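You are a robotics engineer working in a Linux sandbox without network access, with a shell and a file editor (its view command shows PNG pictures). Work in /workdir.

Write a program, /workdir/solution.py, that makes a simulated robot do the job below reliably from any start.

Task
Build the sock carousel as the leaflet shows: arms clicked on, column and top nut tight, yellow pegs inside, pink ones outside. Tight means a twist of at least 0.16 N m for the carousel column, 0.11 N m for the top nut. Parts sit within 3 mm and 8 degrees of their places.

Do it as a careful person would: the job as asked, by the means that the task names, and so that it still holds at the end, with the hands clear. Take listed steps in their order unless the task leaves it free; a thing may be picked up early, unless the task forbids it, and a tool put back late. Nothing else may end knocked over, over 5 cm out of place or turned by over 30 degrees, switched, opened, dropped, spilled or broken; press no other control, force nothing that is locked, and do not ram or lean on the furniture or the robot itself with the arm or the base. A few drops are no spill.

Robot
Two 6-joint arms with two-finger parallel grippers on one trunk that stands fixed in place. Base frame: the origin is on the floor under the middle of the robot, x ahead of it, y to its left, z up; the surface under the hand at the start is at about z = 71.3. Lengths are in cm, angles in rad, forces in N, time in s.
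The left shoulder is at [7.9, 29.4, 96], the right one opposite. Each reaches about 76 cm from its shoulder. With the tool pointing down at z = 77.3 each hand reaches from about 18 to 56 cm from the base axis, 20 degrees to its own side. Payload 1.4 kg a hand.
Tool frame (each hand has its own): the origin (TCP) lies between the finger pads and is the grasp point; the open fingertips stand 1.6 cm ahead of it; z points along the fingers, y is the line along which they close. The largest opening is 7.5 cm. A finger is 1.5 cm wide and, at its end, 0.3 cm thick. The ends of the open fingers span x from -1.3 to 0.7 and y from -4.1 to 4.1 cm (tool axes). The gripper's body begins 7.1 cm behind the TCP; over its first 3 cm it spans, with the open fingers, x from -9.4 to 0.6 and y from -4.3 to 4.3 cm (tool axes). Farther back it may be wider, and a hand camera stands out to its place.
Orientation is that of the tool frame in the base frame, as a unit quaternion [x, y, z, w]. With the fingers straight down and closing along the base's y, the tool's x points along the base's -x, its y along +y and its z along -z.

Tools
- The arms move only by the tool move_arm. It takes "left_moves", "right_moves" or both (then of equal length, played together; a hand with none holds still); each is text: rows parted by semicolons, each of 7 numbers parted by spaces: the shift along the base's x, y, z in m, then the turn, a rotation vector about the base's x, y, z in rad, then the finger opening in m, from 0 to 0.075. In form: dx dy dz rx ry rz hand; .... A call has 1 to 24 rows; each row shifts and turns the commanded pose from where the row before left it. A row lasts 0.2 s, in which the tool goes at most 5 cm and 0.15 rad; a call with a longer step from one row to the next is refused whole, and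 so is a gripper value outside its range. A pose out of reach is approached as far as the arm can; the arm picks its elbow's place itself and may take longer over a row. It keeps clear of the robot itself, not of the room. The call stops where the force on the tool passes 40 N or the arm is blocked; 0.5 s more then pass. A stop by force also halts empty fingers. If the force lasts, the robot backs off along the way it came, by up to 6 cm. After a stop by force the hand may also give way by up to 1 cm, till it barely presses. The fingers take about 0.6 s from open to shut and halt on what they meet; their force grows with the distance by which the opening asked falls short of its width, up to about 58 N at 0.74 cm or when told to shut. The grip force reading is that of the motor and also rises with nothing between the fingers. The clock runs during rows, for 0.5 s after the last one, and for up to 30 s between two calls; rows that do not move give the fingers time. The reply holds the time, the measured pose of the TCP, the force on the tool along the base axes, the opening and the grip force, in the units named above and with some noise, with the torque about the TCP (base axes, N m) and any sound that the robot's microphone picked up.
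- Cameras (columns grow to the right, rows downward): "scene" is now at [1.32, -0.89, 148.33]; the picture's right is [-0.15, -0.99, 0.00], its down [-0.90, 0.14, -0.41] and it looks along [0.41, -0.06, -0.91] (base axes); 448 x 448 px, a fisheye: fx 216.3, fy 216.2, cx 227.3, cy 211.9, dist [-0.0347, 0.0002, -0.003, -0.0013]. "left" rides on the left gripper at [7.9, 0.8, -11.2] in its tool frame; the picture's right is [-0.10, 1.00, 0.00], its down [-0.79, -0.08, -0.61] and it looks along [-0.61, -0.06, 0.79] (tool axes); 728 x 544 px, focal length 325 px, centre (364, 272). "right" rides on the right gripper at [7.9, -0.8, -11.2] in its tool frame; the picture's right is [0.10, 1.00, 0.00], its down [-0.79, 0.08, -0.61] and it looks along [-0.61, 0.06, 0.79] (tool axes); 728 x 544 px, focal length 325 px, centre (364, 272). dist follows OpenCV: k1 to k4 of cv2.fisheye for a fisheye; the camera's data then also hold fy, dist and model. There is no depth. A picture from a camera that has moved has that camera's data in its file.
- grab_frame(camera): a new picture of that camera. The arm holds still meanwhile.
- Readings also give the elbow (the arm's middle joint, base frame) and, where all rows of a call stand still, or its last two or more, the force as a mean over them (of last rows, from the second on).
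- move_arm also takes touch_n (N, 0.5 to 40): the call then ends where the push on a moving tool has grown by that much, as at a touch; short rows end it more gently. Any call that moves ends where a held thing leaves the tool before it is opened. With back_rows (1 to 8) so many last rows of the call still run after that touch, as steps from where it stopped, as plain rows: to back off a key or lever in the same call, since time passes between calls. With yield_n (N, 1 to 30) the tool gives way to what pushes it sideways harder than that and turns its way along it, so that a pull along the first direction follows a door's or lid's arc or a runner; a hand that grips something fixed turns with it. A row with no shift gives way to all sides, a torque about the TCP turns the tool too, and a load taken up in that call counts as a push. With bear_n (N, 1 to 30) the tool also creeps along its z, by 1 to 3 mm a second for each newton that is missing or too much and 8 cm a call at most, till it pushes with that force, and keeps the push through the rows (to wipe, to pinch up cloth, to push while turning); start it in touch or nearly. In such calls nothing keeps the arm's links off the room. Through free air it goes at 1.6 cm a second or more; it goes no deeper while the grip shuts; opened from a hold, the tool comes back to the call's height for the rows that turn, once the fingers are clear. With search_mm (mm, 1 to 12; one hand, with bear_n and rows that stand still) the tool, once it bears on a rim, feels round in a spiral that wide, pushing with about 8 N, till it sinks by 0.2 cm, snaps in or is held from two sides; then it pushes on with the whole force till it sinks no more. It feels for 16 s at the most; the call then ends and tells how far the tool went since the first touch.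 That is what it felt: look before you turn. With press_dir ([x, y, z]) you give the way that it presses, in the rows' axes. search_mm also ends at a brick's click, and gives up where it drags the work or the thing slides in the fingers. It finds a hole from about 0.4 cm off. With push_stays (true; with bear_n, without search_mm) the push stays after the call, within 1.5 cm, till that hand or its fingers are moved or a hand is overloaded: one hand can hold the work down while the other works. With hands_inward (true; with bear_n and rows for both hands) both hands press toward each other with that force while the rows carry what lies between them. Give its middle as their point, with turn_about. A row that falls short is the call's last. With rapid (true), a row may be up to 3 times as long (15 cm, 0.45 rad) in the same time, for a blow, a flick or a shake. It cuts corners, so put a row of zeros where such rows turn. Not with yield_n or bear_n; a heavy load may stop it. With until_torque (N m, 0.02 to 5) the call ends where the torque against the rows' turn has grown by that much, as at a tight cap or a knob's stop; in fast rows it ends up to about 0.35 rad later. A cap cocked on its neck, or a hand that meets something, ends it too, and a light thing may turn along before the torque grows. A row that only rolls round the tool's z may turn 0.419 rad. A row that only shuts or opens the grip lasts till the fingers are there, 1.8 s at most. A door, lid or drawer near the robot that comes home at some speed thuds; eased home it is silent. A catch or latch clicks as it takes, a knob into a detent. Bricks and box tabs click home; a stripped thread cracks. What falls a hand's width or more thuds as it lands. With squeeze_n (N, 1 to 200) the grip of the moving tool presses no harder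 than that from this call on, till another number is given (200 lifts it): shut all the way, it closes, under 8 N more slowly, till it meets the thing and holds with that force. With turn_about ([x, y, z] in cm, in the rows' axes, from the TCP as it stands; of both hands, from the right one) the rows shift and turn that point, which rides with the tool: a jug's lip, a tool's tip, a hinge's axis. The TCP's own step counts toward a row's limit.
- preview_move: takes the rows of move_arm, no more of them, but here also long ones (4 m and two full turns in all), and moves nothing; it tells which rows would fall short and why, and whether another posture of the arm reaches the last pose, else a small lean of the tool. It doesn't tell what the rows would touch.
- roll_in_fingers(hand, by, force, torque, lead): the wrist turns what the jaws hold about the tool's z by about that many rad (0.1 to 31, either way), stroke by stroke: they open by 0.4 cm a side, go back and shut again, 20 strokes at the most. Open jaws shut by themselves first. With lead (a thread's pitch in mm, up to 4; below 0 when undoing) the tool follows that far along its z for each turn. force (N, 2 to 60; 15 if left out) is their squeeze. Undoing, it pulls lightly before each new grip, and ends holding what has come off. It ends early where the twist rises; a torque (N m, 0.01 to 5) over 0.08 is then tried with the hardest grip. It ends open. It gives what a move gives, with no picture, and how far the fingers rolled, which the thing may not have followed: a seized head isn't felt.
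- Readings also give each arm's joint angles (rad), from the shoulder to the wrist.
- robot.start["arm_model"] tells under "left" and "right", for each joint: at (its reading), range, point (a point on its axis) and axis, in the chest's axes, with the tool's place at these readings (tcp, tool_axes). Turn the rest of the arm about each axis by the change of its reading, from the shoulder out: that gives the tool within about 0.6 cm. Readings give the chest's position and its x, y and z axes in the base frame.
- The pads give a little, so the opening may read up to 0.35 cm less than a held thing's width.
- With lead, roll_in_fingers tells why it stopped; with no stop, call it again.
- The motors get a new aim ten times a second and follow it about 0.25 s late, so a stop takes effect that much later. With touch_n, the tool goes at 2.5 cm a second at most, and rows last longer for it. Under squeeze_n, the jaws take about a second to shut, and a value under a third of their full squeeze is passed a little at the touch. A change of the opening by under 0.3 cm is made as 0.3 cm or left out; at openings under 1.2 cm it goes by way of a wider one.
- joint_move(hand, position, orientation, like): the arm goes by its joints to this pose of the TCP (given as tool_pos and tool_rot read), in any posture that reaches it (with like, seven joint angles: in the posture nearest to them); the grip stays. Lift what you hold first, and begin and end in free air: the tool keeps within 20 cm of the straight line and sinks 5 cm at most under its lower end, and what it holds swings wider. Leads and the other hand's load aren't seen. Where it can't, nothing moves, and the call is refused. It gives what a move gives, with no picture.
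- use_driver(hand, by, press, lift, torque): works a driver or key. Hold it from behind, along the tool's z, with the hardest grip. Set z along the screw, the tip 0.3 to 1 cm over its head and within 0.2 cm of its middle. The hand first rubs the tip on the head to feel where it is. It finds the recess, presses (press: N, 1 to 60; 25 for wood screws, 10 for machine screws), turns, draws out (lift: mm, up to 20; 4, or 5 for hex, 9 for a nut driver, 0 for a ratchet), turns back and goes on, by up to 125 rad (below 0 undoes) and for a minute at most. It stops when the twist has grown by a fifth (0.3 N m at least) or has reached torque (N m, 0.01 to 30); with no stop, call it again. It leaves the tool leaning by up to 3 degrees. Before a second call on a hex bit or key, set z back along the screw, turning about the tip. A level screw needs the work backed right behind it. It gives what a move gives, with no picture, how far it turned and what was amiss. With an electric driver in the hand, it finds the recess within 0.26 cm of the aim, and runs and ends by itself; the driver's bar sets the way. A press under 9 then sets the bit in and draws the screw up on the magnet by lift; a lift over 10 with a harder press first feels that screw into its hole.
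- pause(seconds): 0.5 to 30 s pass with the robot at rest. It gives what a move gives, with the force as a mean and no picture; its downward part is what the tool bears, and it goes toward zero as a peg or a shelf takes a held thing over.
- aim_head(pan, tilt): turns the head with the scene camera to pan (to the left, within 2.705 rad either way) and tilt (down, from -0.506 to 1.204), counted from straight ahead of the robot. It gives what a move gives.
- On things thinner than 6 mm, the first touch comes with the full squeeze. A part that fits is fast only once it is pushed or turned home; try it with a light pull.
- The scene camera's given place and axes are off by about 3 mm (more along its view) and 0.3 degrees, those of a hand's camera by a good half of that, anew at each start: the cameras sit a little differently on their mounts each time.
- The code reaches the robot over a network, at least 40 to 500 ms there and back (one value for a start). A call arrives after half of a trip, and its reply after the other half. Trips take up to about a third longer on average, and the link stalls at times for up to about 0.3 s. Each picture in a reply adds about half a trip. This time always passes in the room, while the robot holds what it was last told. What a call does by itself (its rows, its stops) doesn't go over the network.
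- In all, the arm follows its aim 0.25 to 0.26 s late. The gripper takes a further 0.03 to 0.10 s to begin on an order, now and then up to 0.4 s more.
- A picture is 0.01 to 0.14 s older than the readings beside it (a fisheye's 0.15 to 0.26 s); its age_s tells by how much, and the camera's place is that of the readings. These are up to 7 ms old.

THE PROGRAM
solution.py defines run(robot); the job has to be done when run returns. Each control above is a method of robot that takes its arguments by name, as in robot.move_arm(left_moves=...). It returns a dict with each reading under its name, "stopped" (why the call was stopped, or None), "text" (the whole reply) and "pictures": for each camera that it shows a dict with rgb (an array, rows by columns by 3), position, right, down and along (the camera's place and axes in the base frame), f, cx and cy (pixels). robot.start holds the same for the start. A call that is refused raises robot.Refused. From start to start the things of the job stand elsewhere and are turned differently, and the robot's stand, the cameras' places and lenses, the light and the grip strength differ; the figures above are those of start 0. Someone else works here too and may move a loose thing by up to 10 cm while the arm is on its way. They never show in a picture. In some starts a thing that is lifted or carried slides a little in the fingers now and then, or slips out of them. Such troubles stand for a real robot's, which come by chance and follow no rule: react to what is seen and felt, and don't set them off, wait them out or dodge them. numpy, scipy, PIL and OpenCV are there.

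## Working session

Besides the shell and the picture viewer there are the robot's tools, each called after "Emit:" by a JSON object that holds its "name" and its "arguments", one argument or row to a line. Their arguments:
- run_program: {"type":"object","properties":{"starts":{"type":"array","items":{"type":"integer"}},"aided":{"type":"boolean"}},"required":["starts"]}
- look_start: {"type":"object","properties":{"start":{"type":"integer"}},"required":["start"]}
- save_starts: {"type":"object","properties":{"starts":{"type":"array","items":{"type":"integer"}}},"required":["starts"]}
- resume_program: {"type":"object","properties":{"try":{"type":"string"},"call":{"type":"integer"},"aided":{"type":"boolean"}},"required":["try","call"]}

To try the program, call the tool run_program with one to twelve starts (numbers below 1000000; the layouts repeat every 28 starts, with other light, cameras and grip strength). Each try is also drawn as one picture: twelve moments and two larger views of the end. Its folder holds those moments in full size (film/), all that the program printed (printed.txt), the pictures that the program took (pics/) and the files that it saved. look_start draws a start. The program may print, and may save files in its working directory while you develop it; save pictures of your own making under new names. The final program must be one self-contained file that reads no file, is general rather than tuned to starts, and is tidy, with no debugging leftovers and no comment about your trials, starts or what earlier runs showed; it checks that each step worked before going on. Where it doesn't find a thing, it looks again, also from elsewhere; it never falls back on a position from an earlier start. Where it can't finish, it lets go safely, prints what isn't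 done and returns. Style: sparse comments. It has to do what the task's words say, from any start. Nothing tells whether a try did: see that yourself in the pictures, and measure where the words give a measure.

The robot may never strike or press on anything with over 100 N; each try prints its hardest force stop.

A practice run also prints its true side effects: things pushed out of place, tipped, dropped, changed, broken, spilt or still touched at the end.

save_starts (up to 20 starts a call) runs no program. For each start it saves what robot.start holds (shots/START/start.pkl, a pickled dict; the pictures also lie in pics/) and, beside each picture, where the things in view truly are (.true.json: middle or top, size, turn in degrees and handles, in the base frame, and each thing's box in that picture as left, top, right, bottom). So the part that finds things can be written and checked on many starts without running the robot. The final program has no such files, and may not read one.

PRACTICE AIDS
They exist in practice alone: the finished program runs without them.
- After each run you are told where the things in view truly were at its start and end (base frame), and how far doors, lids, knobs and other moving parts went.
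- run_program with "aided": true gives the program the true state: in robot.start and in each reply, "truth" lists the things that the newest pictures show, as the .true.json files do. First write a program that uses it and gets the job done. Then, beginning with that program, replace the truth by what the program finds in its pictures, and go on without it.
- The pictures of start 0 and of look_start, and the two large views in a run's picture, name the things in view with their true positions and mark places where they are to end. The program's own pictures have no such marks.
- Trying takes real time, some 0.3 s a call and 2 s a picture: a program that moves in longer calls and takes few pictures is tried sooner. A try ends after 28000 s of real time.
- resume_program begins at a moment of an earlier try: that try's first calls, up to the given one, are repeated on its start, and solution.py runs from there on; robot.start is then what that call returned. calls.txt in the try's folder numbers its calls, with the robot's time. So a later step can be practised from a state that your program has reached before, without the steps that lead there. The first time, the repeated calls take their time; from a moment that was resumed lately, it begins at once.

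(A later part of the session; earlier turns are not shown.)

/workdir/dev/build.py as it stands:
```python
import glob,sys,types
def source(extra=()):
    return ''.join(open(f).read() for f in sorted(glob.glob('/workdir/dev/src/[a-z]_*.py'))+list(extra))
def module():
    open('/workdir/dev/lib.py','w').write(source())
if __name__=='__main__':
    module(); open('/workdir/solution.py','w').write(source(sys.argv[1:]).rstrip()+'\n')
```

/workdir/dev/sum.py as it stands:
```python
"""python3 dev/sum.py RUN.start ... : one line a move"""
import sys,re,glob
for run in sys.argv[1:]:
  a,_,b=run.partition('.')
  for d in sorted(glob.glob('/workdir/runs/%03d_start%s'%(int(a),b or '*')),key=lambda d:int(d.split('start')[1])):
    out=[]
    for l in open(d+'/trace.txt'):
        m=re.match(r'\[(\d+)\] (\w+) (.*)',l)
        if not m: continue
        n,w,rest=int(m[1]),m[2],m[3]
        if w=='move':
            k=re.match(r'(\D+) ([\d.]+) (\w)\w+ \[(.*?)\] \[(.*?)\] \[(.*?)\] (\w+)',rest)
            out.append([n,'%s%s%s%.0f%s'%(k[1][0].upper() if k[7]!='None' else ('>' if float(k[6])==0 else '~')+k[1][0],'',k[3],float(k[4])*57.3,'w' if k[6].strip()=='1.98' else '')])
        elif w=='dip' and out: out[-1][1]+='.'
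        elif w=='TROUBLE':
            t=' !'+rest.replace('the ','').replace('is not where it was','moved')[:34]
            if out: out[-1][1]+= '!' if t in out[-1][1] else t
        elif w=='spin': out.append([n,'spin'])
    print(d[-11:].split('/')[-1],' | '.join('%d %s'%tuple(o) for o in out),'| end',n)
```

```bash
cd /workdir && cat dev/final.py dev/final_main.py; python3 dev/final.py /tmp/final.py; python3 dev/lint.py /tmp/final.py; wc /tmp/final.py; awk 'length>120' /tmp/final.py | wc -l;  awk 'length>130' /tmp/final.py | wc -l; awk 'length>140' /tmp/final.py | wc -l
```

```text
import ast,sys; sys.path.insert(0,'/workdir/dev')
import build
src=build.source().rstrip()+'\n'+open('/workdir/dev/final_main.py').read(); lines=src.split('\n'); drop=set()
for node in ast.walk(ast.parse(src)):
    if isinstance(node,ast.Expr) and isinstance(node.value,ast.Call) and getattr(node.value.func,'id','') in ('trace','debug','checkpoint') \
       or isinstance(node,ast.Assign) and ast.unparse(node.targets[0]).startswith('LAST'):
        drop|=set(range(node.lineno-1,node.end_lineno))
out='\n'.join(l for i,l in enumerate(lines) if i not in drop)
while '\n\n\n\n' in out: out=out.replace('\n\n\n\n','\n\n\n')
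open(sys.argv[1] if len(sys.argv)>1 else '/workdir/solution.py','w').write(out.rstrip()+'\n')


def run(robot):
    builder = None
    try:
        builder = Builder(robot)
        builder.build()
    except (Trouble, ValueError, robot.Refused) as trouble:
        print('Stopped: %s. Not done: %s.' % (trouble, builder.give_up() if builder else 'everything'))
    else:
        print('Not seen to sit home: %s.' % ', '.join(builder.unseen) if builder.unseen else 'The carousel is built.')
unused top ['run']
unused method Linkage read_joints
unused attr Hand force
lines 2896 max 138 over 120: 69 over 130: 18
  2895  18066 152115 /tmp/final.py
69
18
0
```

Emit:
{"name": "run_program", "arguments": {
  "starts": [62,81,73,74,78,79,34,39,52,53,48,44],
  "aided": true
}}

```text
start 62: the program ran to its end; ended at 1452 s after 856 calls; force stops 0; side effects: none; picture: runs/070_start62/film.png
truly, at the start (base frame, cm): weighted carousel foot middle [25.9, 21.5, 75.8], turned -53.0 degrees; carousel hub middle [54.2, 7.2, 75.1], turned -45.0 degrees; carousel arm middle [32.0, 32.5, 74.5], turned 135.0 degrees; carousel arm middle [30.2, 2.2, 74.5], turned 42.0 degrees; carousel arm middle [48.7, -19.0, 74.5], turned 48.0 degrees; carousel arm middle [37.5, 9.2, 74.5], turned -15.0 degrees; yellow sock peg middle [59.8, 2.7, 76.6], turned 74.0 degrees; yellow sock peg middle [69.6, -7.6, 76.6], turned 21.0 degrees; yellow sock peg middle [45.2, 4.4, 76.6], turned -170.0 degrees; pink sock peg middle [40.5, -3.9, 76.6], turned -137.0 degrees; pink sock peg middle [51.3, 1.9, 76.6], turned 100.0 degrees; pink sock peg middle [33.9, -2.0, 76.6], turned -47.0 degrees; pink sock peg middle [64.0, -5.5, 76.6], turned 145.0 degrees; carousel column middle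 [45.1, 16.3, 75.6], turned 127.0 degrees; top nut middle [67.8, 3.6, 75.0], turned -68.0 degrees; sock middle [38.7, -56.7, 71.8], its own corners (two of the hem, then the upper outer ends) [[56.5, -49.3, 72.2], [35.9, -48.2, 71.5], [23.4, -69.5, 71.6], [30.7, -72.9, 71.7]], the middle of its top edge [42.7, -53.3, 71.5], 100% lying open
truly, at the end (base frame, cm): weighted carousel foot middle [26.9, 22.1, 75.8], turned -54.0 degrees; carousel hub middle [27.0, 22.1, 85.8], turned 137.0 degrees; carousel arm middle [31.0, 26.5, 86.4], turned 48.0 degrees; carousel arm middle [22.5, 26.1, 86.4], turned 138.0 degrees; carousel arm middle [31.4, 18.0, 86.4], turned -43.0 degrees; carousel arm middle [22.9, 17.7, 86.4], turned -132.0 degrees; yellow sock peg middle [22.6, 26.1, 85.6], turned -42.0 degrees; yellow sock peg middle [31.0, 26.5, 85.7], turned 49.0 degrees; yellow sock peg middle [31.3, 18.0, 85.6], turned 138.0 degrees; yellow sock peg middle [22.9, 17.7, 85.6], turned 48.0 degrees; pink sock peg middle [20.5, 15.0, 85.6], turned -133.0 degrees; pink sock peg middle [19.8, 28.5, 85.6], turned 138.0 degrees; pink sock peg middle [34.1, 15.5, 85.6], turned -43.0 degrees; pink sock peg middle [33.5, 29.2, 85.6], turned -133.0 degrees; carousel column middle [26.9, 22.1, 82.1], turned -98.0 degrees; top nut middle [26.9, 22.1, 88.0], turned -47.0 degrees
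Trying again: the yellow peg is not held as it should be
Trying again: the yellow peg is not where it was

start 81: the program ran to its end; ended at 1479 s after 829 calls; force stops 0; side effects: none; picture: runs/070_start81/film.png
truly, at the start (base frame, cm): weighted carousel foot middle [23.6, 21.5, 75.8], turned -43.0 degrees; carousel hub middle [48.9, 9.7, 75.1], turned 156.0 degrees; carousel arm middle [24.4, 6.0, 74.5], turned 133.0 degrees; carousel arm middle [34.8, -4.4, 74.5], turned 164.0 degrees; carousel arm middle [38.2, 4.3, 74.5], turned -51.0 degrees; carousel arm middle [41.5, 8.3, 74.5], turned -45.0 degrees; yellow sock peg middle [36.9, -15.0, 76.6], turned 117.0 degrees; yellow sock peg middle [30.4, 13.3, 76.6], turned -25.0 degrees; yellow sock peg middle [58.7, -17.1, 76.6], turned 142.0 degrees; yellow sock peg middle [42.4, -3.5, 76.6], turned -9.0 degrees; pink sock peg middle [54.2, 2.3, 76.6], turned -78.0 degrees; pink sock peg middle [62.1, 1.3, 76.6], turned -72.0 degrees; pink sock peg middle [61.7, -9.6, 76.6], turned -140.0 degrees; pink sock peg middle [50.0, -20.3, 76.6], turned 99.0 degrees; carousel column middle [36.0, 27.4, 75.6], turned -179.0 degrees; top nut middle [68.1, 5.3, 75.0], turned 16.0 degrees
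truly, at the end (base frame, cm): weighted carousel foot middle [28.5, 21.5, 75.8], turned -45.0 degrees; carousel hub middle [28.5, 21.5, 85.8], turned -120.0 degrees; carousel arm middle [25.5, 16.3, 86.4], turned -120.0 degrees; carousel arm middle [33.7, 18.5, 86.4], turned -29.0 degrees; carousel arm middle [31.5, 26.7, 86.4], turned 60.0 degrees; carousel arm middle [23.3, 24.5, 86.4], turned 150.0 degrees; yellow sock peg middle [25.5, 16.4, 85.6], turned -120.0 degrees; yellow sock peg middle [31.5, 26.7, 85.6], turned 61.0 degrees; yellow sock peg middle [33.7, 18.6, 85.6], turned -29.0 degrees; yellow sock peg middle [23.4, 24.5, 85.6], turned 150.0 degrees; pink sock peg middle [20.1, 26.3, 85.6], turned 150.0 degrees; pink sock peg middle [33.3, 29.9, 85.6], turned 60.0 degrees; pink sock peg middle [23.6, 13.2, 85.6], turned -120.0 degrees; pink sock peg middle [36.9, 16.8, 85.6], turned 151.0 degrees; carousel column middle [28.5, 21.5, 82.1], turned -98.0 degrees; top nut middle [28.5, 21.5, 88.0], turned 17.0 degrees
Trying again: the yellow peg is not where it was
Trying again: the pink peg is not where it was

start 73: the program ran to its end; ended at 1211 s after 760 calls; force stops 0; side effects: none; picture: runs/070_start73/film.png
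truly, at the start (base frame, cm): weighted carousel foot middle [34.3, -4.1, 75.8], turned -78.0 degrees; carousel hub middle [26.1, -52.7, 75.1], turned -47.0 degrees; carousel arm middle [19.7, -22.3, 74.5], turned 93.0 degrees; carousel arm middle [24.0, -24.7, 74.5], turned -96.0 degrees; carousel arm middle [30.3, -20.8, 74.5], turned -79.0 degrees; yellow sock peg middle [43.0, -37.6, 76.6], turned -106.0 degrees; yellow sock peg middle [38.1, -39.3, 76.6], turned 163.0 degrees; yellow sock peg middle [21.1, -2.5, 76.6], turned 67.0 degrees; yellow sock peg middle [52.4, -51.8, 76.6], turned 14.0 degrees; pink sock peg middle [18.2, -30.5, 76.6], turned -177.0 degrees; pink sock peg middle [53.3, -47.8, 76.6], turned -28.0 degrees; pink sock peg middle [34.8, -33.4, 76.6], turned -172.0 degrees; pink sock peg middle [32.9, -50.9, 76.6], turned 12.0 degrees; carousel column middle [41.0, -19.6, 75.6], turned -36.0 degrees; top nut middle [42.5, -31.1, 75.0], turned -97.0 degrees; crank grip middle [38.5, 14.5, 75.7], turned 90.0 degrees
truly, at the end (base frame, cm): weighted carousel foot middle [34.3, -4.1, 75.8], turned -78.0 degrees; carousel hub middle [34.3, -4.2, 85.8], turned -8.0 degrees; carousel arm middle [35.1, 1.8, 86.4], turned 82.0 degrees; carousel arm middle [33.5, -10.1, 86.4], turned -97.0 degrees; carousel arm middle [40.2, -4.9, 86.4], turned -7.0 degrees; carousel arm middle [28.4, -3.2, 86.4], turned 170.0 degrees; yellow sock peg middle [35.1, 1.7, 85.6], turned -97.0 degrees; yellow sock peg middle [28.4, -3.2, 85.6], turned 170.0 degrees; yellow sock peg middle [33.5, -10.0, 85.6], turned -98.0 degrees; yellow sock peg middle [40.2, -4.9, 85.6], turned -8.0 degrees; pink sock peg middle [43.9, -5.4, 85.6], turned -7.0 degrees; pink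 sock peg middle [24.8, -2.5, 85.6], turned 171.0 degrees; pink sock peg middle [33.0, -13.7, 85.6], turned 82.0 degrees; carousel column middle [34.3, -4.1, 82.1], turned -87.0 degrees; top nut middle [34.3, -4.1, 88.0], turned 12.0 degrees; peg block middle [25.2, -38.3, 75.2], turned -86.0 degrees

start 74: the program ran to its end; ended at 1391 s after 913 calls; force stops 0; side effects: none; picture: runs/070_start74/film.png
truly, at the start (base frame, cm): weighted carousel foot middle [28.0, 24.0, 75.8], turned -109.0 degrees; carousel hub middle [55.3, -15.0, 75.1], turned -74.0 degrees; carousel arm middle [30.2, -4.7, 74.5], turned 0.0 degrees; carousel arm middle [33.6, 1.3, 74.5], turned -44.0 degrees; carousel arm middle [38.8, 3.6, 74.5], turned -41.0 degrees; carousel arm middle [38.7, 12.3, 74.5], turned -56.0 degrees; yellow sock peg middle [61.9, -1.9, 76.6], turned -108.0 degrees; yellow sock peg middle [35.7, -10.4, 76.6], turned 140.0 degrees; yellow sock peg middle [46.1, 2.0, 76.6], turned -149.0 degrees; yellow sock peg middle [44.3, 14.9, 76.6], turned -130.0 degrees; pink sock peg middle [24.2, 1.7, 76.6], turned 67.0 degrees; pink sock peg middle [53.9, -23.5, 76.6], turned 68.0 degrees; pink sock peg middle [33.4, 10.5, 76.6], turned -56.0 degrees; pink sock peg middle [46.4, 11.4, 76.6], turned 42.0 degrees; carousel column middle [54.0, 5.1, 75.6], turned -2.0 degrees; top nut middle [68.0, -4.7, 75.0], turned -13.0 degrees
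truly, at the end (base frame, cm): weighted carousel foot middle [28.0, 24.0, 75.8], turned -109.0 degrees; carousel hub middle [28.0, 24.0, 85.8], turned 134.0 degrees; carousel arm middle [23.7, 19.9, 86.4], turned -136.0 degrees; carousel arm middle [23.9, 28.4, 86.4], turned 133.0 degrees; carousel arm middle [32.2, 28.3, 86.4], turned 46.0 degrees; carousel arm middle [32.4, 20.0, 86.4], turned -41.0 degrees; yellow sock peg middle [23.7, 19.9, 85.6], turned -136.0 degrees; yellow sock peg middle [23.9, 28.4, 85.6], turned -47.0 degrees; yellow sock peg middle [32.2, 28.3, 85.6], turned -134.0 degrees; yellow sock peg middle [32.3, 20.0, 85.6], turned -41.0 degrees; pink sock peg middle [21.4, 31.0, 85.6], turned 133.0 degrees; pink sock peg middle [21.1, 17.3, 85.6], turned 45.0 degrees; pink sock peg middle [34.7, 30.9, 85.6], turned 45.0 degrees; pink sock peg middle [35.1, 17.5, 85.6], turned -41.0 degrees; carousel column middle [28.0, 24.0, 82.1], turned -11.0 degrees; top nut middle [28.0, 24.0, 88.0], turned -37.0 degrees
Trying again: the arm is not where it was

start 78: the program ran to its end; ended at 1361 s after 838 calls; force stops 0; side effects: none; picture: runs/070_start78/film.png
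truly, at the start (base frame, cm): weighted carousel foot middle [35.2, 18.7, 75.8], turned -56.0 degrees; carousel hub middle [63.7, 5.9, 75.1], turned 51.0 degrees; carousel arm middle [42.1, -9.0, 74.5], turned -22.0 degrees; carousel arm middle [46.6, -3.6, 74.5], turned -54.0 degrees; carousel arm middle [47.8, 1.6, 74.5], turned -42.0 degrees; carousel arm middle [47.5, 8.9, 74.5], turned -46.0 degrees; yellow sock peg middle [55.8, -16.4, 77.2], turned 130.0 degrees; yellow sock peg middle [39.7, 3.7, 76.6], turned 158.0 degrees; yellow sock peg middle [53.7, -22.3, 76.6], turned 140.0 degrees; pink sock peg middle [68.4, -23.2, 76.6], turned 175.0 degrees; pink sock peg middle [45.7, 27.1, 76.6], turned 137.0 degrees; pink sock peg middle [26.6, 9.5, 76.6], turned -93.0 degrees; pink sock peg middle [55.9, 3.2, 76.6], turned 178.0 degrees; carousel column middle [56.4, 14.6, 75.6], turned 172.0 degrees; top nut middle [69.9, -15.0, 75.0], turned 105.0 degrees; crank grip middle [27.6, 33.9, 75.7], turned 135.0 degrees
truly, at the end (base frame, cm): weighted carousel foot middle [35.2, 18.6, 75.8], turned -56.0 degrees; carousel hub middle [35.2, 18.6, 85.8], turned 121.0 degrees; carousel arm middle [38.3, 13.5, 86.4], turned -58.0 degrees; carousel arm middle [30.2, 15.5, 86.4], turned -148.0 degrees; carousel arm middle [32.3, 23.8, 86.4], turned 119.0 degrees; carousel arm middle [40.4, 21.7, 86.4], turned 31.0 degrees; yellow sock peg middle [38.3, 13.6, 85.6], turned -59.0 degrees; yellow sock peg middle [32.3, 23.8, 85.6], turned 119.0 degrees; yellow sock peg middle [30.2, 15.5, 85.6], turned -148.0 degrees; yellow sock peg middle [40.4, 21.7, 85.6], turned -148.0 degrees; pink sock peg middle [27.1, 13.5, 85.6], turned -147.0 degrees; pink sock peg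 middle [43.5, 23.6, 85.6], turned -149.0 degrees; pink sock peg middle [40.3, 10.4, 85.6], turned -58.0 degrees; pink sock peg middle [30.5, 27.1, 85.6], turned -61.0 degrees; carousel column middle [35.2, 18.6, 82.1], turned -156.0 degrees; top nut middle [35.2, 18.6, 88.0], turned 175.0 degrees

start 79: the program ran to its end; ended at 1254 s after 772 calls; force stops 0; side effects: none; picture: runs/070_start79/film.png
truly, at the start (base frame, cm): weighted carousel foot middle [31.0, 19.2, 75.8], turned -56.0 degrees; carousel hub middle [55.6, 7.6, 75.1], turned -35.0 degrees; carousel arm middle [38.2, -8.1, 74.5], turned -44.0 degrees; carousel arm middle [38.9, -3.6, 74.5], turned -46.0 degrees; carousel arm middle [42.0, 1.0, 74.5], turned -68.0 degrees; carousel arm middle [48.8, 3.1, 74.5], turned 134.0 degrees; yellow sock peg middle [66.7, -2.7, 76.6], turned 136.0 degrees; yellow sock peg middle [60.6, 3.0, 76.6], turned -155.0 degrees; yellow sock peg middle [70.9, -0.1, 76.6], turned -103.0 degrees; yellow sock peg middle [51.7, -21.8, 76.6], turned -85.0 degrees; pink sock peg middle [20.8, 13.7, 76.6], turned -123.0 degrees; pink sock peg middle [27.7, -0.7, 76.6], turned 28.0 degrees; pink sock peg middle [55.9, -3.1, 76.6], turned 70.0 degrees; pink sock peg middle [58.8, -27.3, 76.6], turned -133.0 degrees; carousel column middle [46.6, 13.9, 75.6], turned -154.0 degrees; top nut middle [63.3, -19.8, 75.0], turned -61.0 degrees
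truly, at the end (base frame, cm): weighted carousel foot middle [31.0, 19.1, 75.8], turned -56.0 degrees; carousel hub middle [31.1, 19.2, 85.8], turned -63.0 degrees; carousel arm middle [25.8, 16.3, 86.4], turned -151.0 degrees; carousel arm middle [36.4, 21.8, 86.4], turned 26.0 degrees; carousel arm middle [33.8, 13.8, 86.4], turned -63.0 degrees; carousel arm middle [28.5, 24.5, 86.4], turned 115.0 degrees; yellow sock peg middle [36.4, 21.8, 85.6], turned -152.0 degrees; yellow sock peg middle [28.5, 24.5, 85.6], turned -60.0 degrees; yellow sock peg middle [25.8, 16.4, 85.6], turned -152.0 degrees; pink sock peg middle [26.9, 27.9, 85.6], turned -65.0 degrees; pink sock peg middle [39.7, 23.4, 85.6], turned 26.0 degrees; pink sock peg middle [22.6, 14.6, 85.6], turned 28.0 degrees; pink sock peg middle [35.5, 10.6, 85.6], turned -63.0 degrees; carousel column middle [31.0, 19.1, 82.1], turned -155.0 degrees; top nut middle [31.0, 19.1, 88.0], turned -31.0 degrees; thumb nut middle [18.7, 44.9, 74.7], turned 135.0 degrees
Trying again: the column is not where it was
Trying again: the column is not where it was
Trying again: the pink peg is not where it was

start 34: the program ran to its end; ended at 1495 s after 892 calls; force stops 0; side effects: none; picture: runs/070_start34/film.png
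truly, at the start (base frame, cm): weighted carousel foot middle [25.9, 21.5, 75.8], turned -53.0 degrees; carousel hub middle [54.2, 7.2, 75.1], turned -45.0 degrees; carousel arm middle [32.0, 32.5, 74.5], turned 135.0 degrees; carousel arm middle [30.2, 2.2, 74.5], turned 42.0 degrees; carousel arm middle [48.7, -19.0, 74.5], turned 48.0 degrees; carousel arm middle [37.5, 9.2, 74.5], turned -15.0 degrees; yellow sock peg middle [59.8, 2.7, 76.6], turned 74.0 degrees; yellow sock peg middle [45.2, 4.4, 76.6], turned -170.0 degrees; pink sock peg middle [40.5, -3.9, 76.6], turned -137.0 degrees; pink sock peg middle [51.3, 1.9, 76.6], turned 100.0 degrees; pink sock peg middle [33.9, -2.0, 76.6], turned -47.0 degrees; carousel column middle [45.1, 16.3, 75.6], turned 127.0 degrees; top nut middle [67.8, 3.6, 75.0], turned -68.0 degrees; carousel leaflet middle [55.4, 28.5, 87.3], turned -45.0 degrees; sock middle [38.7, -56.7, 71.8], its own corners (two of the hem, then the upper outer ends) [[56.5, -49.3, 72.2], [35.9, -48.2, 71.5], [23.4, -69.5, 71.6], [30.7, -72.9, 71.7]], the middle of its top edge [42.7, -53.3, 71.5], 100% lying open; axle cap middle [26.2, 43.8, 74.7], turned 135.0 degrees
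truly, at the end (base frame, cm): weighted carousel foot middle [26.9, 22.3, 75.8], turned -53.0 degrees; carousel hub middle [26.9, 22.3, 85.8], turned 111.0 degrees; carousel arm middle [24.7, 27.8, 86.4], turned 112.0 degrees; carousel arm middle [29.0, 16.7, 86.4], turned -71.0 degrees; carousel arm middle [32.5, 24.3, 86.4], turned 19.0 degrees; carousel arm middle [21.3, 20.2, 86.4], turned -160.0 degrees; yellow sock peg middle [24.7, 27.8, 85.6], turned -68.0 degrees; yellow sock peg middle [29.0, 16.7, 85.6], turned -73.0 degrees; yellow sock peg middle [32.5, 24.3, 85.6], turned 19.0 degrees; yellow sock peg middle [21.3, 20.2, 85.6], turned 20.0 degrees; pink sock peg middle [23.4, 31.2, 85.6], turned 112.0 degrees; pink sock peg middle [30.2, 13.1, 85.6], turned 111.0 degrees; pink sock peg middle [17.8, 19.0, 85.6], turned -160.0 degrees; pink sock peg middle [36.1, 25.5, 85.6], turned -160.0 degrees; carousel column middle [26.9, 22.3, 82.1], turned 63.0 degrees; top nut middle [26.9, 22.3, 88.0], turned -166.0 degrees
Trying again: the hub is not where it was

start 39: the program ran to its end; ended at 1479 s after 922 calls; force stops 0; side effects: none; picture: runs/070_start39/film.png
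truly, at the start (base frame, cm): weighted carousel foot middle [26.4, 16.9, 75.8], turned -35.0 degrees; carousel hub middle [70.5, -4.0, 75.1], turned -40.0 degrees; carousel arm middle [25.4, -1.4, 74.5], turned -43.0 degrees; carousel arm middle [33.6, 1.6, 74.5], turned -31.0 degrees; carousel arm middle [44.6, 6.6, 74.5], turned -47.0 degrees; carousel arm middle [38.8, 23.6, 74.5], turned -33.0 degrees; yellow sock peg middle [40.7, -2.7, 76.6], turned 0.0 degrees; yellow sock peg middle [46.0, -22.4, 76.6], turned 103.0 degrees; yellow sock peg middle [55.0, -11.3, 76.6], turned 58.0 degrees; pink sock peg middle [48.8, -18.0, 76.6], turned 118.0 degrees; pink sock peg middle [61.5, -1.0, 76.6], turned -108.0 degrees; pink sock peg middle [39.1, 14.1, 76.6], turned 63.0 degrees; pink sock peg middle [55.3, -16.2, 76.6], turned 44.0 degrees; carousel column middle [49.6, 14.6, 75.6], turned -11.0 degrees; top nut middle [57.2, 2.9, 75.0], turned -121.0 degrees; carousel leaflet middle [55.4, 28.5, 87.3], turned -45.0 degrees
truly, at the end (base frame, cm): weighted carousel foot middle [28.2, 17.2, 75.8], turned -35.0 degrees; carousel hub middle [28.2, 17.2, 85.8], turned -56.0 degrees; carousel arm middle [24.8, 22.1, 86.4], turned 125.0 degrees; carousel arm middle [33.2, 20.5, 86.4], turned 34.0 degrees; carousel arm middle [31.5, 12.2, 86.4], turned -56.0 degrees; carousel arm middle [23.2, 13.9, 86.4], turned -146.0 degrees; yellow sock peg middle [24.8, 22.1, 85.6], turned 126.0 degrees; yellow sock peg middle [31.5, 12.3, 85.6], turned -57.0 degrees; yellow sock peg middle [23.3, 13.9, 85.6], turned 33.0 degrees; yellow sock peg middle [33.1, 20.5, 85.6], turned -146.0 degrees; pink sock peg middle [36.3, 22.6, 85.6], turned -146.0 degrees; pink sock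 peg middle [22.8, 25.1, 85.6], turned -52.0 degrees; pink sock peg middle [20.2, 11.9, 85.6], turned 33.0 degrees; pink sock peg middle [33.6, 9.2, 85.6], turned 124.0 degrees; carousel column middle [28.2, 17.2, 82.1], turned 111.0 degrees; top nut middle [28.2, 17.2, 88.0], turned -151.0 degrees
Trying again: the pink peg is not where it was
Trying again: the yellow peg is not where it was
Trying again: the arm is not where it was
Trying again: the yellow peg is not where it was

start 52: the program ran to its end; ended at 1521 s after 984 calls; force stops 0; side effects: none; picture: runs/070_start52/film.png
truly, at the start (base frame, cm): weighted carousel foot middle [27.1, 26.0, 75.8], turned -28.0 degrees; carousel hub middle [56.7, 10.4, 75.1], turned 149.0 degrees; carousel arm middle [33.0, 3.6, 74.5], turned -47.0 degrees; carousel arm middle [38.1, 5.3, 74.5], turned -50.0 degrees; carousel arm middle [38.5, 11.5, 74.5], turned -36.0 degrees; carousel arm middle [42.0, 14.3, 74.5], turned -43.0 degrees; yellow sock peg middle [57.1, -6.0, 76.6], turned 179.0 degrees; yellow sock peg middle [33.8, -2.7, 76.6], turned 138.0 degrees; yellow sock peg middle [41.0, 23.3, 76.6], turned -23.0 degrees; yellow sock peg middle [68.7, 5.2, 76.6], turned -172.0 degrees; pink sock peg middle [49.9, -10.1, 76.6], turned -149.0 degrees; pink sock peg middle [54.8, -9.4, 76.6], turned 89.0 degrees; pink sock peg middle [45.8, -15.5, 76.6], turned 17.0 degrees; pink sock peg middle [24.9, 7.7, 76.6], turned 138.0 degrees; carousel column middle [44.9, 18.7, 75.6], turned 170.0 degrees; top nut middle [71.1, 14.0, 75.0], turned 109.0 degrees
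truly, at the end (base frame, cm): weighted carousel foot middle [27.1, 25.9, 75.8], turned -28.0 degrees; carousel hub middle [27.2, 25.9, 85.8], turned 41.0 degrees; carousel arm middle [31.0, 21.4, 86.4], turned -50.0 degrees; carousel arm middle [22.7, 21.9, 86.4], turned -137.0 degrees; carousel arm middle [31.6, 29.9, 86.4], turned 41.0 degrees; carousel arm middle [23.1, 30.3, 86.4], turned 134.0 degrees; yellow sock peg middle [31.0, 21.4, 85.6], turned -50.0 degrees; yellow sock peg middle [22.7, 21.9, 85.6], turned 43.0 degrees; yellow sock peg middle [23.1, 30.3, 85.6], turned -46.0 degrees; yellow sock peg middle [31.6, 29.8, 85.6], turned -138.0 degrees; pink sock peg middle [34.4, 32.3, 85.6], turned 41.0 degrees; pink sock peg middle [20.0, 19.4, 85.6], turned 44.0 degrees; pink sock peg middle [33.4, 18.6, 85.6], turned 130.0 degrees; pink sock peg middle [20.6, 33.0, 85.6], turned -46.0 degrees; carousel column middle [27.1, 25.9, 82.1], turned 109.0 degrees; top nut middle [27.1, 25.9, 88.0], turned 155.0 degrees
Trying again: the column does not come in line
Trying again: the arm is not held as it should be
Trying again: the left arm was stopped: stopped in row 15 (left hand): the held thing left the tool; the commanded pose is now the measured one
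Trying again: the nut does not follow the fingertips
Trying again: the nut is not where it was
Trying again: the nut is not where it was

start 53: the program ran to its end; ended at 1613 s after 891 calls; force stops 0; side effects: none; picture: runs/070_start53/film.png
truly, at the start (base frame, cm): weighted carousel foot middle [23.6, 21.5, 75.8], turned -43.0 degrees; carousel hub middle [48.9, 9.7, 75.1], turned 156.0 degrees; carousel arm middle [24.4, 6.0, 74.5], turned 133.0 degrees; carousel arm middle [34.8, -4.4, 74.5], turned 164.0 degrees; carousel arm middle [38.2, 4.3, 74.5], turned -51.0 degrees; carousel arm middle [41.5, 8.3, 74.5], turned -45.0 degrees; yellow sock peg middle [36.9, -15.0, 76.6], turned 117.0 degrees; yellow sock peg middle [30.4, 13.3, 76.6], turned -25.0 degrees; yellow sock peg middle [58.7, -17.1, 76.6], turned 142.0 degrees; yellow sock peg middle [42.4, -3.5, 76.6], turned -9.0 degrees; pink sock peg middle [54.2, 2.3, 76.6], turned -78.0 degrees; pink sock peg middle [62.1, 1.3, 76.6], turned -72.0 degrees; pink sock peg middle [61.7, -9.6, 76.6], turned -140.0 degrees; pink sock peg middle [50.0, -20.3, 76.6], turned 99.0 degrees; carousel column middle [36.0, 27.4, 75.6], turned -179.0 degrees; top nut middle [68.1, 5.3, 75.0], turned 16.0 degrees
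truly, at the end (base frame, cm): weighted carousel foot middle [28.8, 21.5, 75.8], turned -45.0 degrees; carousel hub middle [28.8, 21.5, 85.8], turned -126.0 degrees; carousel arm middle [33.7, 18.1, 86.4], turned -34.0 degrees; carousel arm middle [25.3, 16.7, 86.4], turned -127.0 degrees; carousel arm middle [24.0, 25.0, 86.4], turned 144.0 degrees; carousel arm middle [32.3, 26.4, 86.4], turned 54.0 degrees; yellow sock peg middle [25.3, 16.7, 85.6], turned -126.0 degrees; yellow sock peg middle [32.3, 26.4, 85.6], turned 54.0 degrees; yellow sock peg middle [33.7, 18.2, 85.6], turned -34.0 degrees; yellow sock peg middle [24.0, 25.0, 85.6], turned 144.0 degrees; pink sock peg middle [34.4, 29.4, 85.6], turned 54.0 degrees; pink sock peg middle [21.0, 27.2, 85.6], turned 144.0 degrees; pink sock peg middle [23.1, 13.8, 85.6], turned -127.0 degrees; pink sock peg middle [36.8, 16.1, 85.6], turned 145.0 degrees; carousel column middle [28.8, 21.5, 82.1], turned -100.0 degrees; top nut middle [28.8, 21.5, 88.0], turned -56.0 degrees
Trying again: the arm is not where it was
Trying again: the arm is not held properly

start 48: the program ran to its end; ended at 1383 s after 899 calls; force stops 0; side effects: none; picture: runs/070_start48/film.png
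truly, at the start (base frame, cm): weighted carousel foot middle [32.2, 23.9, 75.8], turned -66.0 degrees; carousel hub middle [55.3, 11.5, 75.1], turned 93.0 degrees; carousel arm middle [32.7, 1.6, 74.5], turned 179.0 degrees; carousel arm middle [72.1, -1.7, 74.5], turned -66.0 degrees; carousel arm middle [42.5, 7.1, 74.5], turned -44.0 degrees; carousel arm middle [41.2, 3.7, 74.5], turned -42.0 degrees; yellow sock peg middle [61.6, 4.9, 76.6], turned -96.0 degrees; yellow sock peg middle [65.9, 7.3, 76.6], turned -172.0 degrees; yellow sock peg middle [39.4, -9.3, 76.6], turned -77.0 degrees; yellow sock peg middle [48.2, 17.3, 76.6], turned 10.0 degrees; pink sock peg middle [63.2, 10.0, 76.6], turned -118.0 degrees; pink sock peg middle [46.6, 21.7, 76.6], turned -35.0 degrees; pink sock peg middle [29.5, 7.9, 76.6], turned -123.0 degrees; pink sock peg middle [40.2, -3.8, 76.6], turned 139.0 degrees; carousel column middle [43.8, 12.7, 75.6], turned -54.0 degrees; top nut middle [58.4, -17.2, 75.0], turned -22.0 degrees
truly, at the end (base frame, cm): weighted carousel foot middle [32.2, 23.8, 75.8], turned -66.0 degrees; carousel hub middle [32.2, 23.8, 85.8], turned 101.0 degrees; carousel arm middle [26.4, 22.6, 86.4], turned -168.0 degrees; carousel arm middle [33.4, 18.0, 86.4], turned -78.0 degrees; carousel arm middle [31.1, 29.7, 86.4], turned 100.0 degrees; carousel arm middle [38.1, 25.0, 86.4], turned 11.0 degrees; yellow sock peg middle [26.4, 22.6, 85.6], turned 12.0 degrees; yellow sock peg middle [31.1, 29.7, 85.6], turned 101.0 degrees; yellow sock peg middle [38.0, 25.0, 85.6], turned 12.0 degrees; yellow sock peg middle [33.4, 18.0, 85.6], turned -79.0 degrees; pink sock peg middle [30.5, 33.3, 85.6], turned 100.0 degrees; pink sock peg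 middle [34.2, 14.4, 85.6], turned -79.0 degrees; pink sock peg middle [22.8, 21.8, 85.6], turned 11.0 degrees; pink sock peg middle [41.7, 25.7, 85.6], turned -169.0 degrees; carousel column middle [32.2, 23.8, 82.1], turned -132.0 degrees; top nut middle [32.2, 23.8, 88.0], turned 31.0 degrees
Trying again: the arm is not held properly

start 44: the program ran to its end; ended at 1506 s after 919 calls; force stops 0; side effects: none; picture: runs/070_start44/film.png
truly, at the start (base frame, cm): weighted carousel foot middle [34.1, 19.3, 75.8], turned -40.0 degrees; carousel hub middle [66.0, -17.7, 75.1], turned 162.0 degrees; carousel arm middle [29.0, -6.2, 74.5], turned 125.0 degrees; carousel arm middle [43.3, -3.0, 74.5], turned 165.0 degrees; carousel arm middle [60.2, 0.8, 74.5], turned 26.0 degrees; carousel arm middle [44.0, 5.2, 74.5], turned -51.0 degrees; yellow sock peg middle [59.9, -13.6, 76.6], turned 132.0 degrees; yellow sock peg middle [39.7, -8.8, 76.6], turned -60.0 degrees; yellow sock peg middle [49.9, 10.7, 76.6], turned -27.0 degrees; yellow sock peg middle [53.5, 13.4, 76.6], turned -44.0 degrees; pink sock peg middle [35.6, -3.6, 76.6], turned 68.0 degrees; pink sock peg middle [35.0, 3.2, 76.6], turned 143.0 degrees; pink sock peg middle [66.0, -1.0, 76.6], turned 70.0 degrees; pink sock peg middle [44.2, 14.8, 76.6], turned -118.0 degrees; carousel column middle [23.0, 6.6, 75.6], turned 139.0 degrees; top nut middle [73.9, -7.9, 75.0], turned -27.0 degrees
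truly, at the end (base frame, cm): weighted carousel foot middle [34.0, 19.3, 75.8], turned -40.0 degrees; carousel hub middle [34.1, 19.4, 85.8], turned -38.0 degrees; carousel arm middle [30.4, 14.7, 86.4], turned -128.0 degrees; carousel arm middle [38.8, 15.8, 86.4], turned -36.0 degrees; carousel arm middle [29.4, 23.1, 86.4], turned 141.0 degrees; carousel arm middle [37.8, 24.1, 86.4], turned 52.0 degrees; yellow sock peg middle [38.8, 15.8, 85.6], turned -36.0 degrees; yellow sock peg middle [30.4, 14.7, 85.6], turned 53.0 degrees; yellow sock peg middle [29.4, 23.1, 85.6], turned 142.0 degrees; yellow sock peg middle [37.8, 24.1, 85.6], turned 52.0 degrees; pink sock peg middle [41.8, 13.6, 85.6], turned 144.0 degrees; pink sock peg middle [40.1, 27.0, 85.6], turned -128.0 degrees; pink sock peg middle [26.6, 25.4, 85.6], turned 144.0 degrees; pink sock peg middle [28.1, 11.8, 85.6], turned -128.0 degrees; carousel column middle [34.0, 19.3, 82.1], turned -156.0 degrees; top nut middle [34.0, 19.3, 88.0], turned 27.0 degrees
```

```bash
cd /workdir; cp -r dev/src dev/src070; python3 dev/endpegs.py 70 | cut -c1-200; cat dev/endpegs.py; python3 dev/sum.py 70.52; python3 dev/sum.py 70.62; python3 dev/sum.py 70.39; grep -h "unseen [1-9]" runs/070*/trace.txt
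```

```text
34 [('p', 85.6, 2), ('p', 85.6, 1), ('p', 85.6, 1), ('p', 85.6, 2), ('y', 85.6, 1), ('y', 85.6, 1), ('y', 85.6, 0), ('y', 85.6, 1)]
39 [('p', 85.6, 1), ('p', 85.6, 2), ('p', 85.6, 1), ('p', 85.6, 1), ('y', 85.6, 1), ('y', 85.6, 1), ('y', 85.6, 1), ('y', 85.6, 1)]
44 [('p', 85.6, 3), ('p', 85.6, 1), ('p', 85.6, 2), ('p', 85.6, 0), ('y', 85.6, 0), ('y', 85.6, 1), ('y', 85.6, 2), ('y', 85.6, 1)]
48 [('p', 85.6, 1), ('p', 85.6, 2), ('p', 85.6, 1), ('p', 85.6, 1), ('y', 85.6, 0), ('y', 85.6, 0), ('y', 85.6, 2), ('y', 85.6, 3)]
52 [('p', 85.6, 1), ('p', 85.6, 2), ('p', 85.6, 0), ('p', 85.6, 1), ('y', 85.6, 0), ('y', 85.6, 0), ('y', 85.6, 0), ('y', 85.6, 1)]
53 [('p', 85.6, 3), ('p', 85.6, 0), ('p', 85.6, 1), ('p', 85.6, 0), ('y', 85.6, 0), ('y', 85.6, 0), ('y', 85.6, 2), ('y', 85.6, 1)]
62 [('p', 85.6, 1), ('p', 85.6, 0), ('p', 85.6, 1), ('p', 85.6, 2), ('y', 85.6, 1), ('y', 85.6, 1), ('y', 85.7, 2), ('y', 85.6, 1)]
73 [('p', 85.6, 1), ('p', 85.6, 1), ('p', 85.6, 1), ('p', 85.6, 1), ('y', 85.6, 1), ('y', 85.6, 1), ('y', 85.6, 0), ('y', 85.6, 0)]
74 [('p', 85.6, 2), ('p', 85.6, 1), ('p', 85.6, 1), ('p', 85.6, 1), ('y', 85.6, 2), ('y', 85.6, 2), ('y', 85.6, 1), ('y', 85.6, 0)]
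78 [('p', 85.6, 1), ('p', 85.6, 1), ('p', 85.6, 0), ('p', 85.6, 1), ('y', 85.6, 1), ('y', 85.6, 1), ('y', 85.6, 0), ('y', 85.6, 1)]
79 [('p', 85.6, 0), ('p', 85.6, 1), ('p', 85.6, 1), ('p', 85.6, 1), ('y', 85.6, 1), ('y', 85.6, 1), ('y', 85.6, 0), ('y', 85.6, 1)]
81 [('p', 85.6, 1), ('p', 85.6, 1), ('p', 85.6, 1), ('p', 85.6, 0), ('y', 85.6, 1), ('y', 85.6, 0), ('y', 85.6, 2), ('y', 85.6, 0)]
"""python3 dev/endpegs.py RUN : last true heights of the pegs on the carousel"""
import sys,glob,numpy as np; sys.path.insert(0,'/workdir/dev')
from film import runlog
for d in sorted(glob.glob('/workdir/runs/%03d_start*'%int(sys.argv[1]))):
    s=d.split('start')[1]; L=runlog(sys.argv[1]+'.'+s)[1]['log']; got=[]
    for e in L[::-1][:60]:
        for t in (e.get('r') or {}).get('truth') or []:
            if 'sock peg' in t['name'] and t['centre'][2]>84 and len(got)<8 and all(np.hypot(*np.subtract(t['centre'],g[1])[:2])>2.5 for g in got): got.append((t['name'][0],t['centre'],t['tilt']))
    print(s,[(a,b[2],c) for a,b,c in sorted(got)])
070_start52 41 ~cl-50 | 67 Cl0 !column does not come in line  | 115 Cl0. | 208 ~al10 | 229 Hl30. | 263 Al0. | 293 Al0. | 326 Al-15 !arm is not held as it should be  !left arm was stopped: stopped in r | 353 spin | 362 Al0. | 389 Al-15. | 432 >nl52 | 442 >nl52 !nut does not follow fingertips  | 452 >nl52 | 460 Nl52 !nut moved  | 467 Nl46 !nut moved  | 471 Nl52.. | 593 Yl20. | 629 Yl10. | 657 spin | 664 Yr30.. | 729 Yl50. | 768 Pl10. | 800 Pr20. | 829 spin | 839 Pr20.. | 904 spin | 916 Pr20. | end 983
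070_start62 41 ~al30 | 62 ~al10 | 81 ~cl-40 | 100 Cl0. | 199 Hl20. | 233 Al0. | 257 Al0. | 295 Al10. | 330 Ar30.. | 393 ~nl46 | 420 Nl20. | 530 Yl20. | 557 Yr50. | 590 Yl0w !yellow peg is not held as it shoul | 616 Yl10. | 642 Yr50w !yellow peg moved  | 647 spin | 657 Yr50. | 693 Pl20. | 731 Pr20. | 771 Pl20. | 807 spin | 814 Pl50. | end 854
070_start39 43 ~pr30 | 63 ~al10 | 85 ~cl102 | 105 Cl68. | 208 ~al30 | 228 ~pr30 | 250 ~pr50 !pink peg moved  | 252 ~yl50 !yellow peg moved  | 258 ~yr40 | 281 ~yr50w | 300 >hr52 | 307 Hr40. | 337 Al20 !arm moved  | 347 Al0. | 375 ~al10 | 396 Al10. | 424 ~ar30 | 448 Al-15. | 482 spin | 489 Al10. | 512 Nl30. | 625 Yl20. | 652 Yr20. | 688 Yl10 !yellow peg moved  | 694 Yl20. | 722 spin | 729 Yr20. | 764 Pr20. | 791 Pl40. | 822 spin | 829 Pr20. | 859 Pl40w.. | end 921
```

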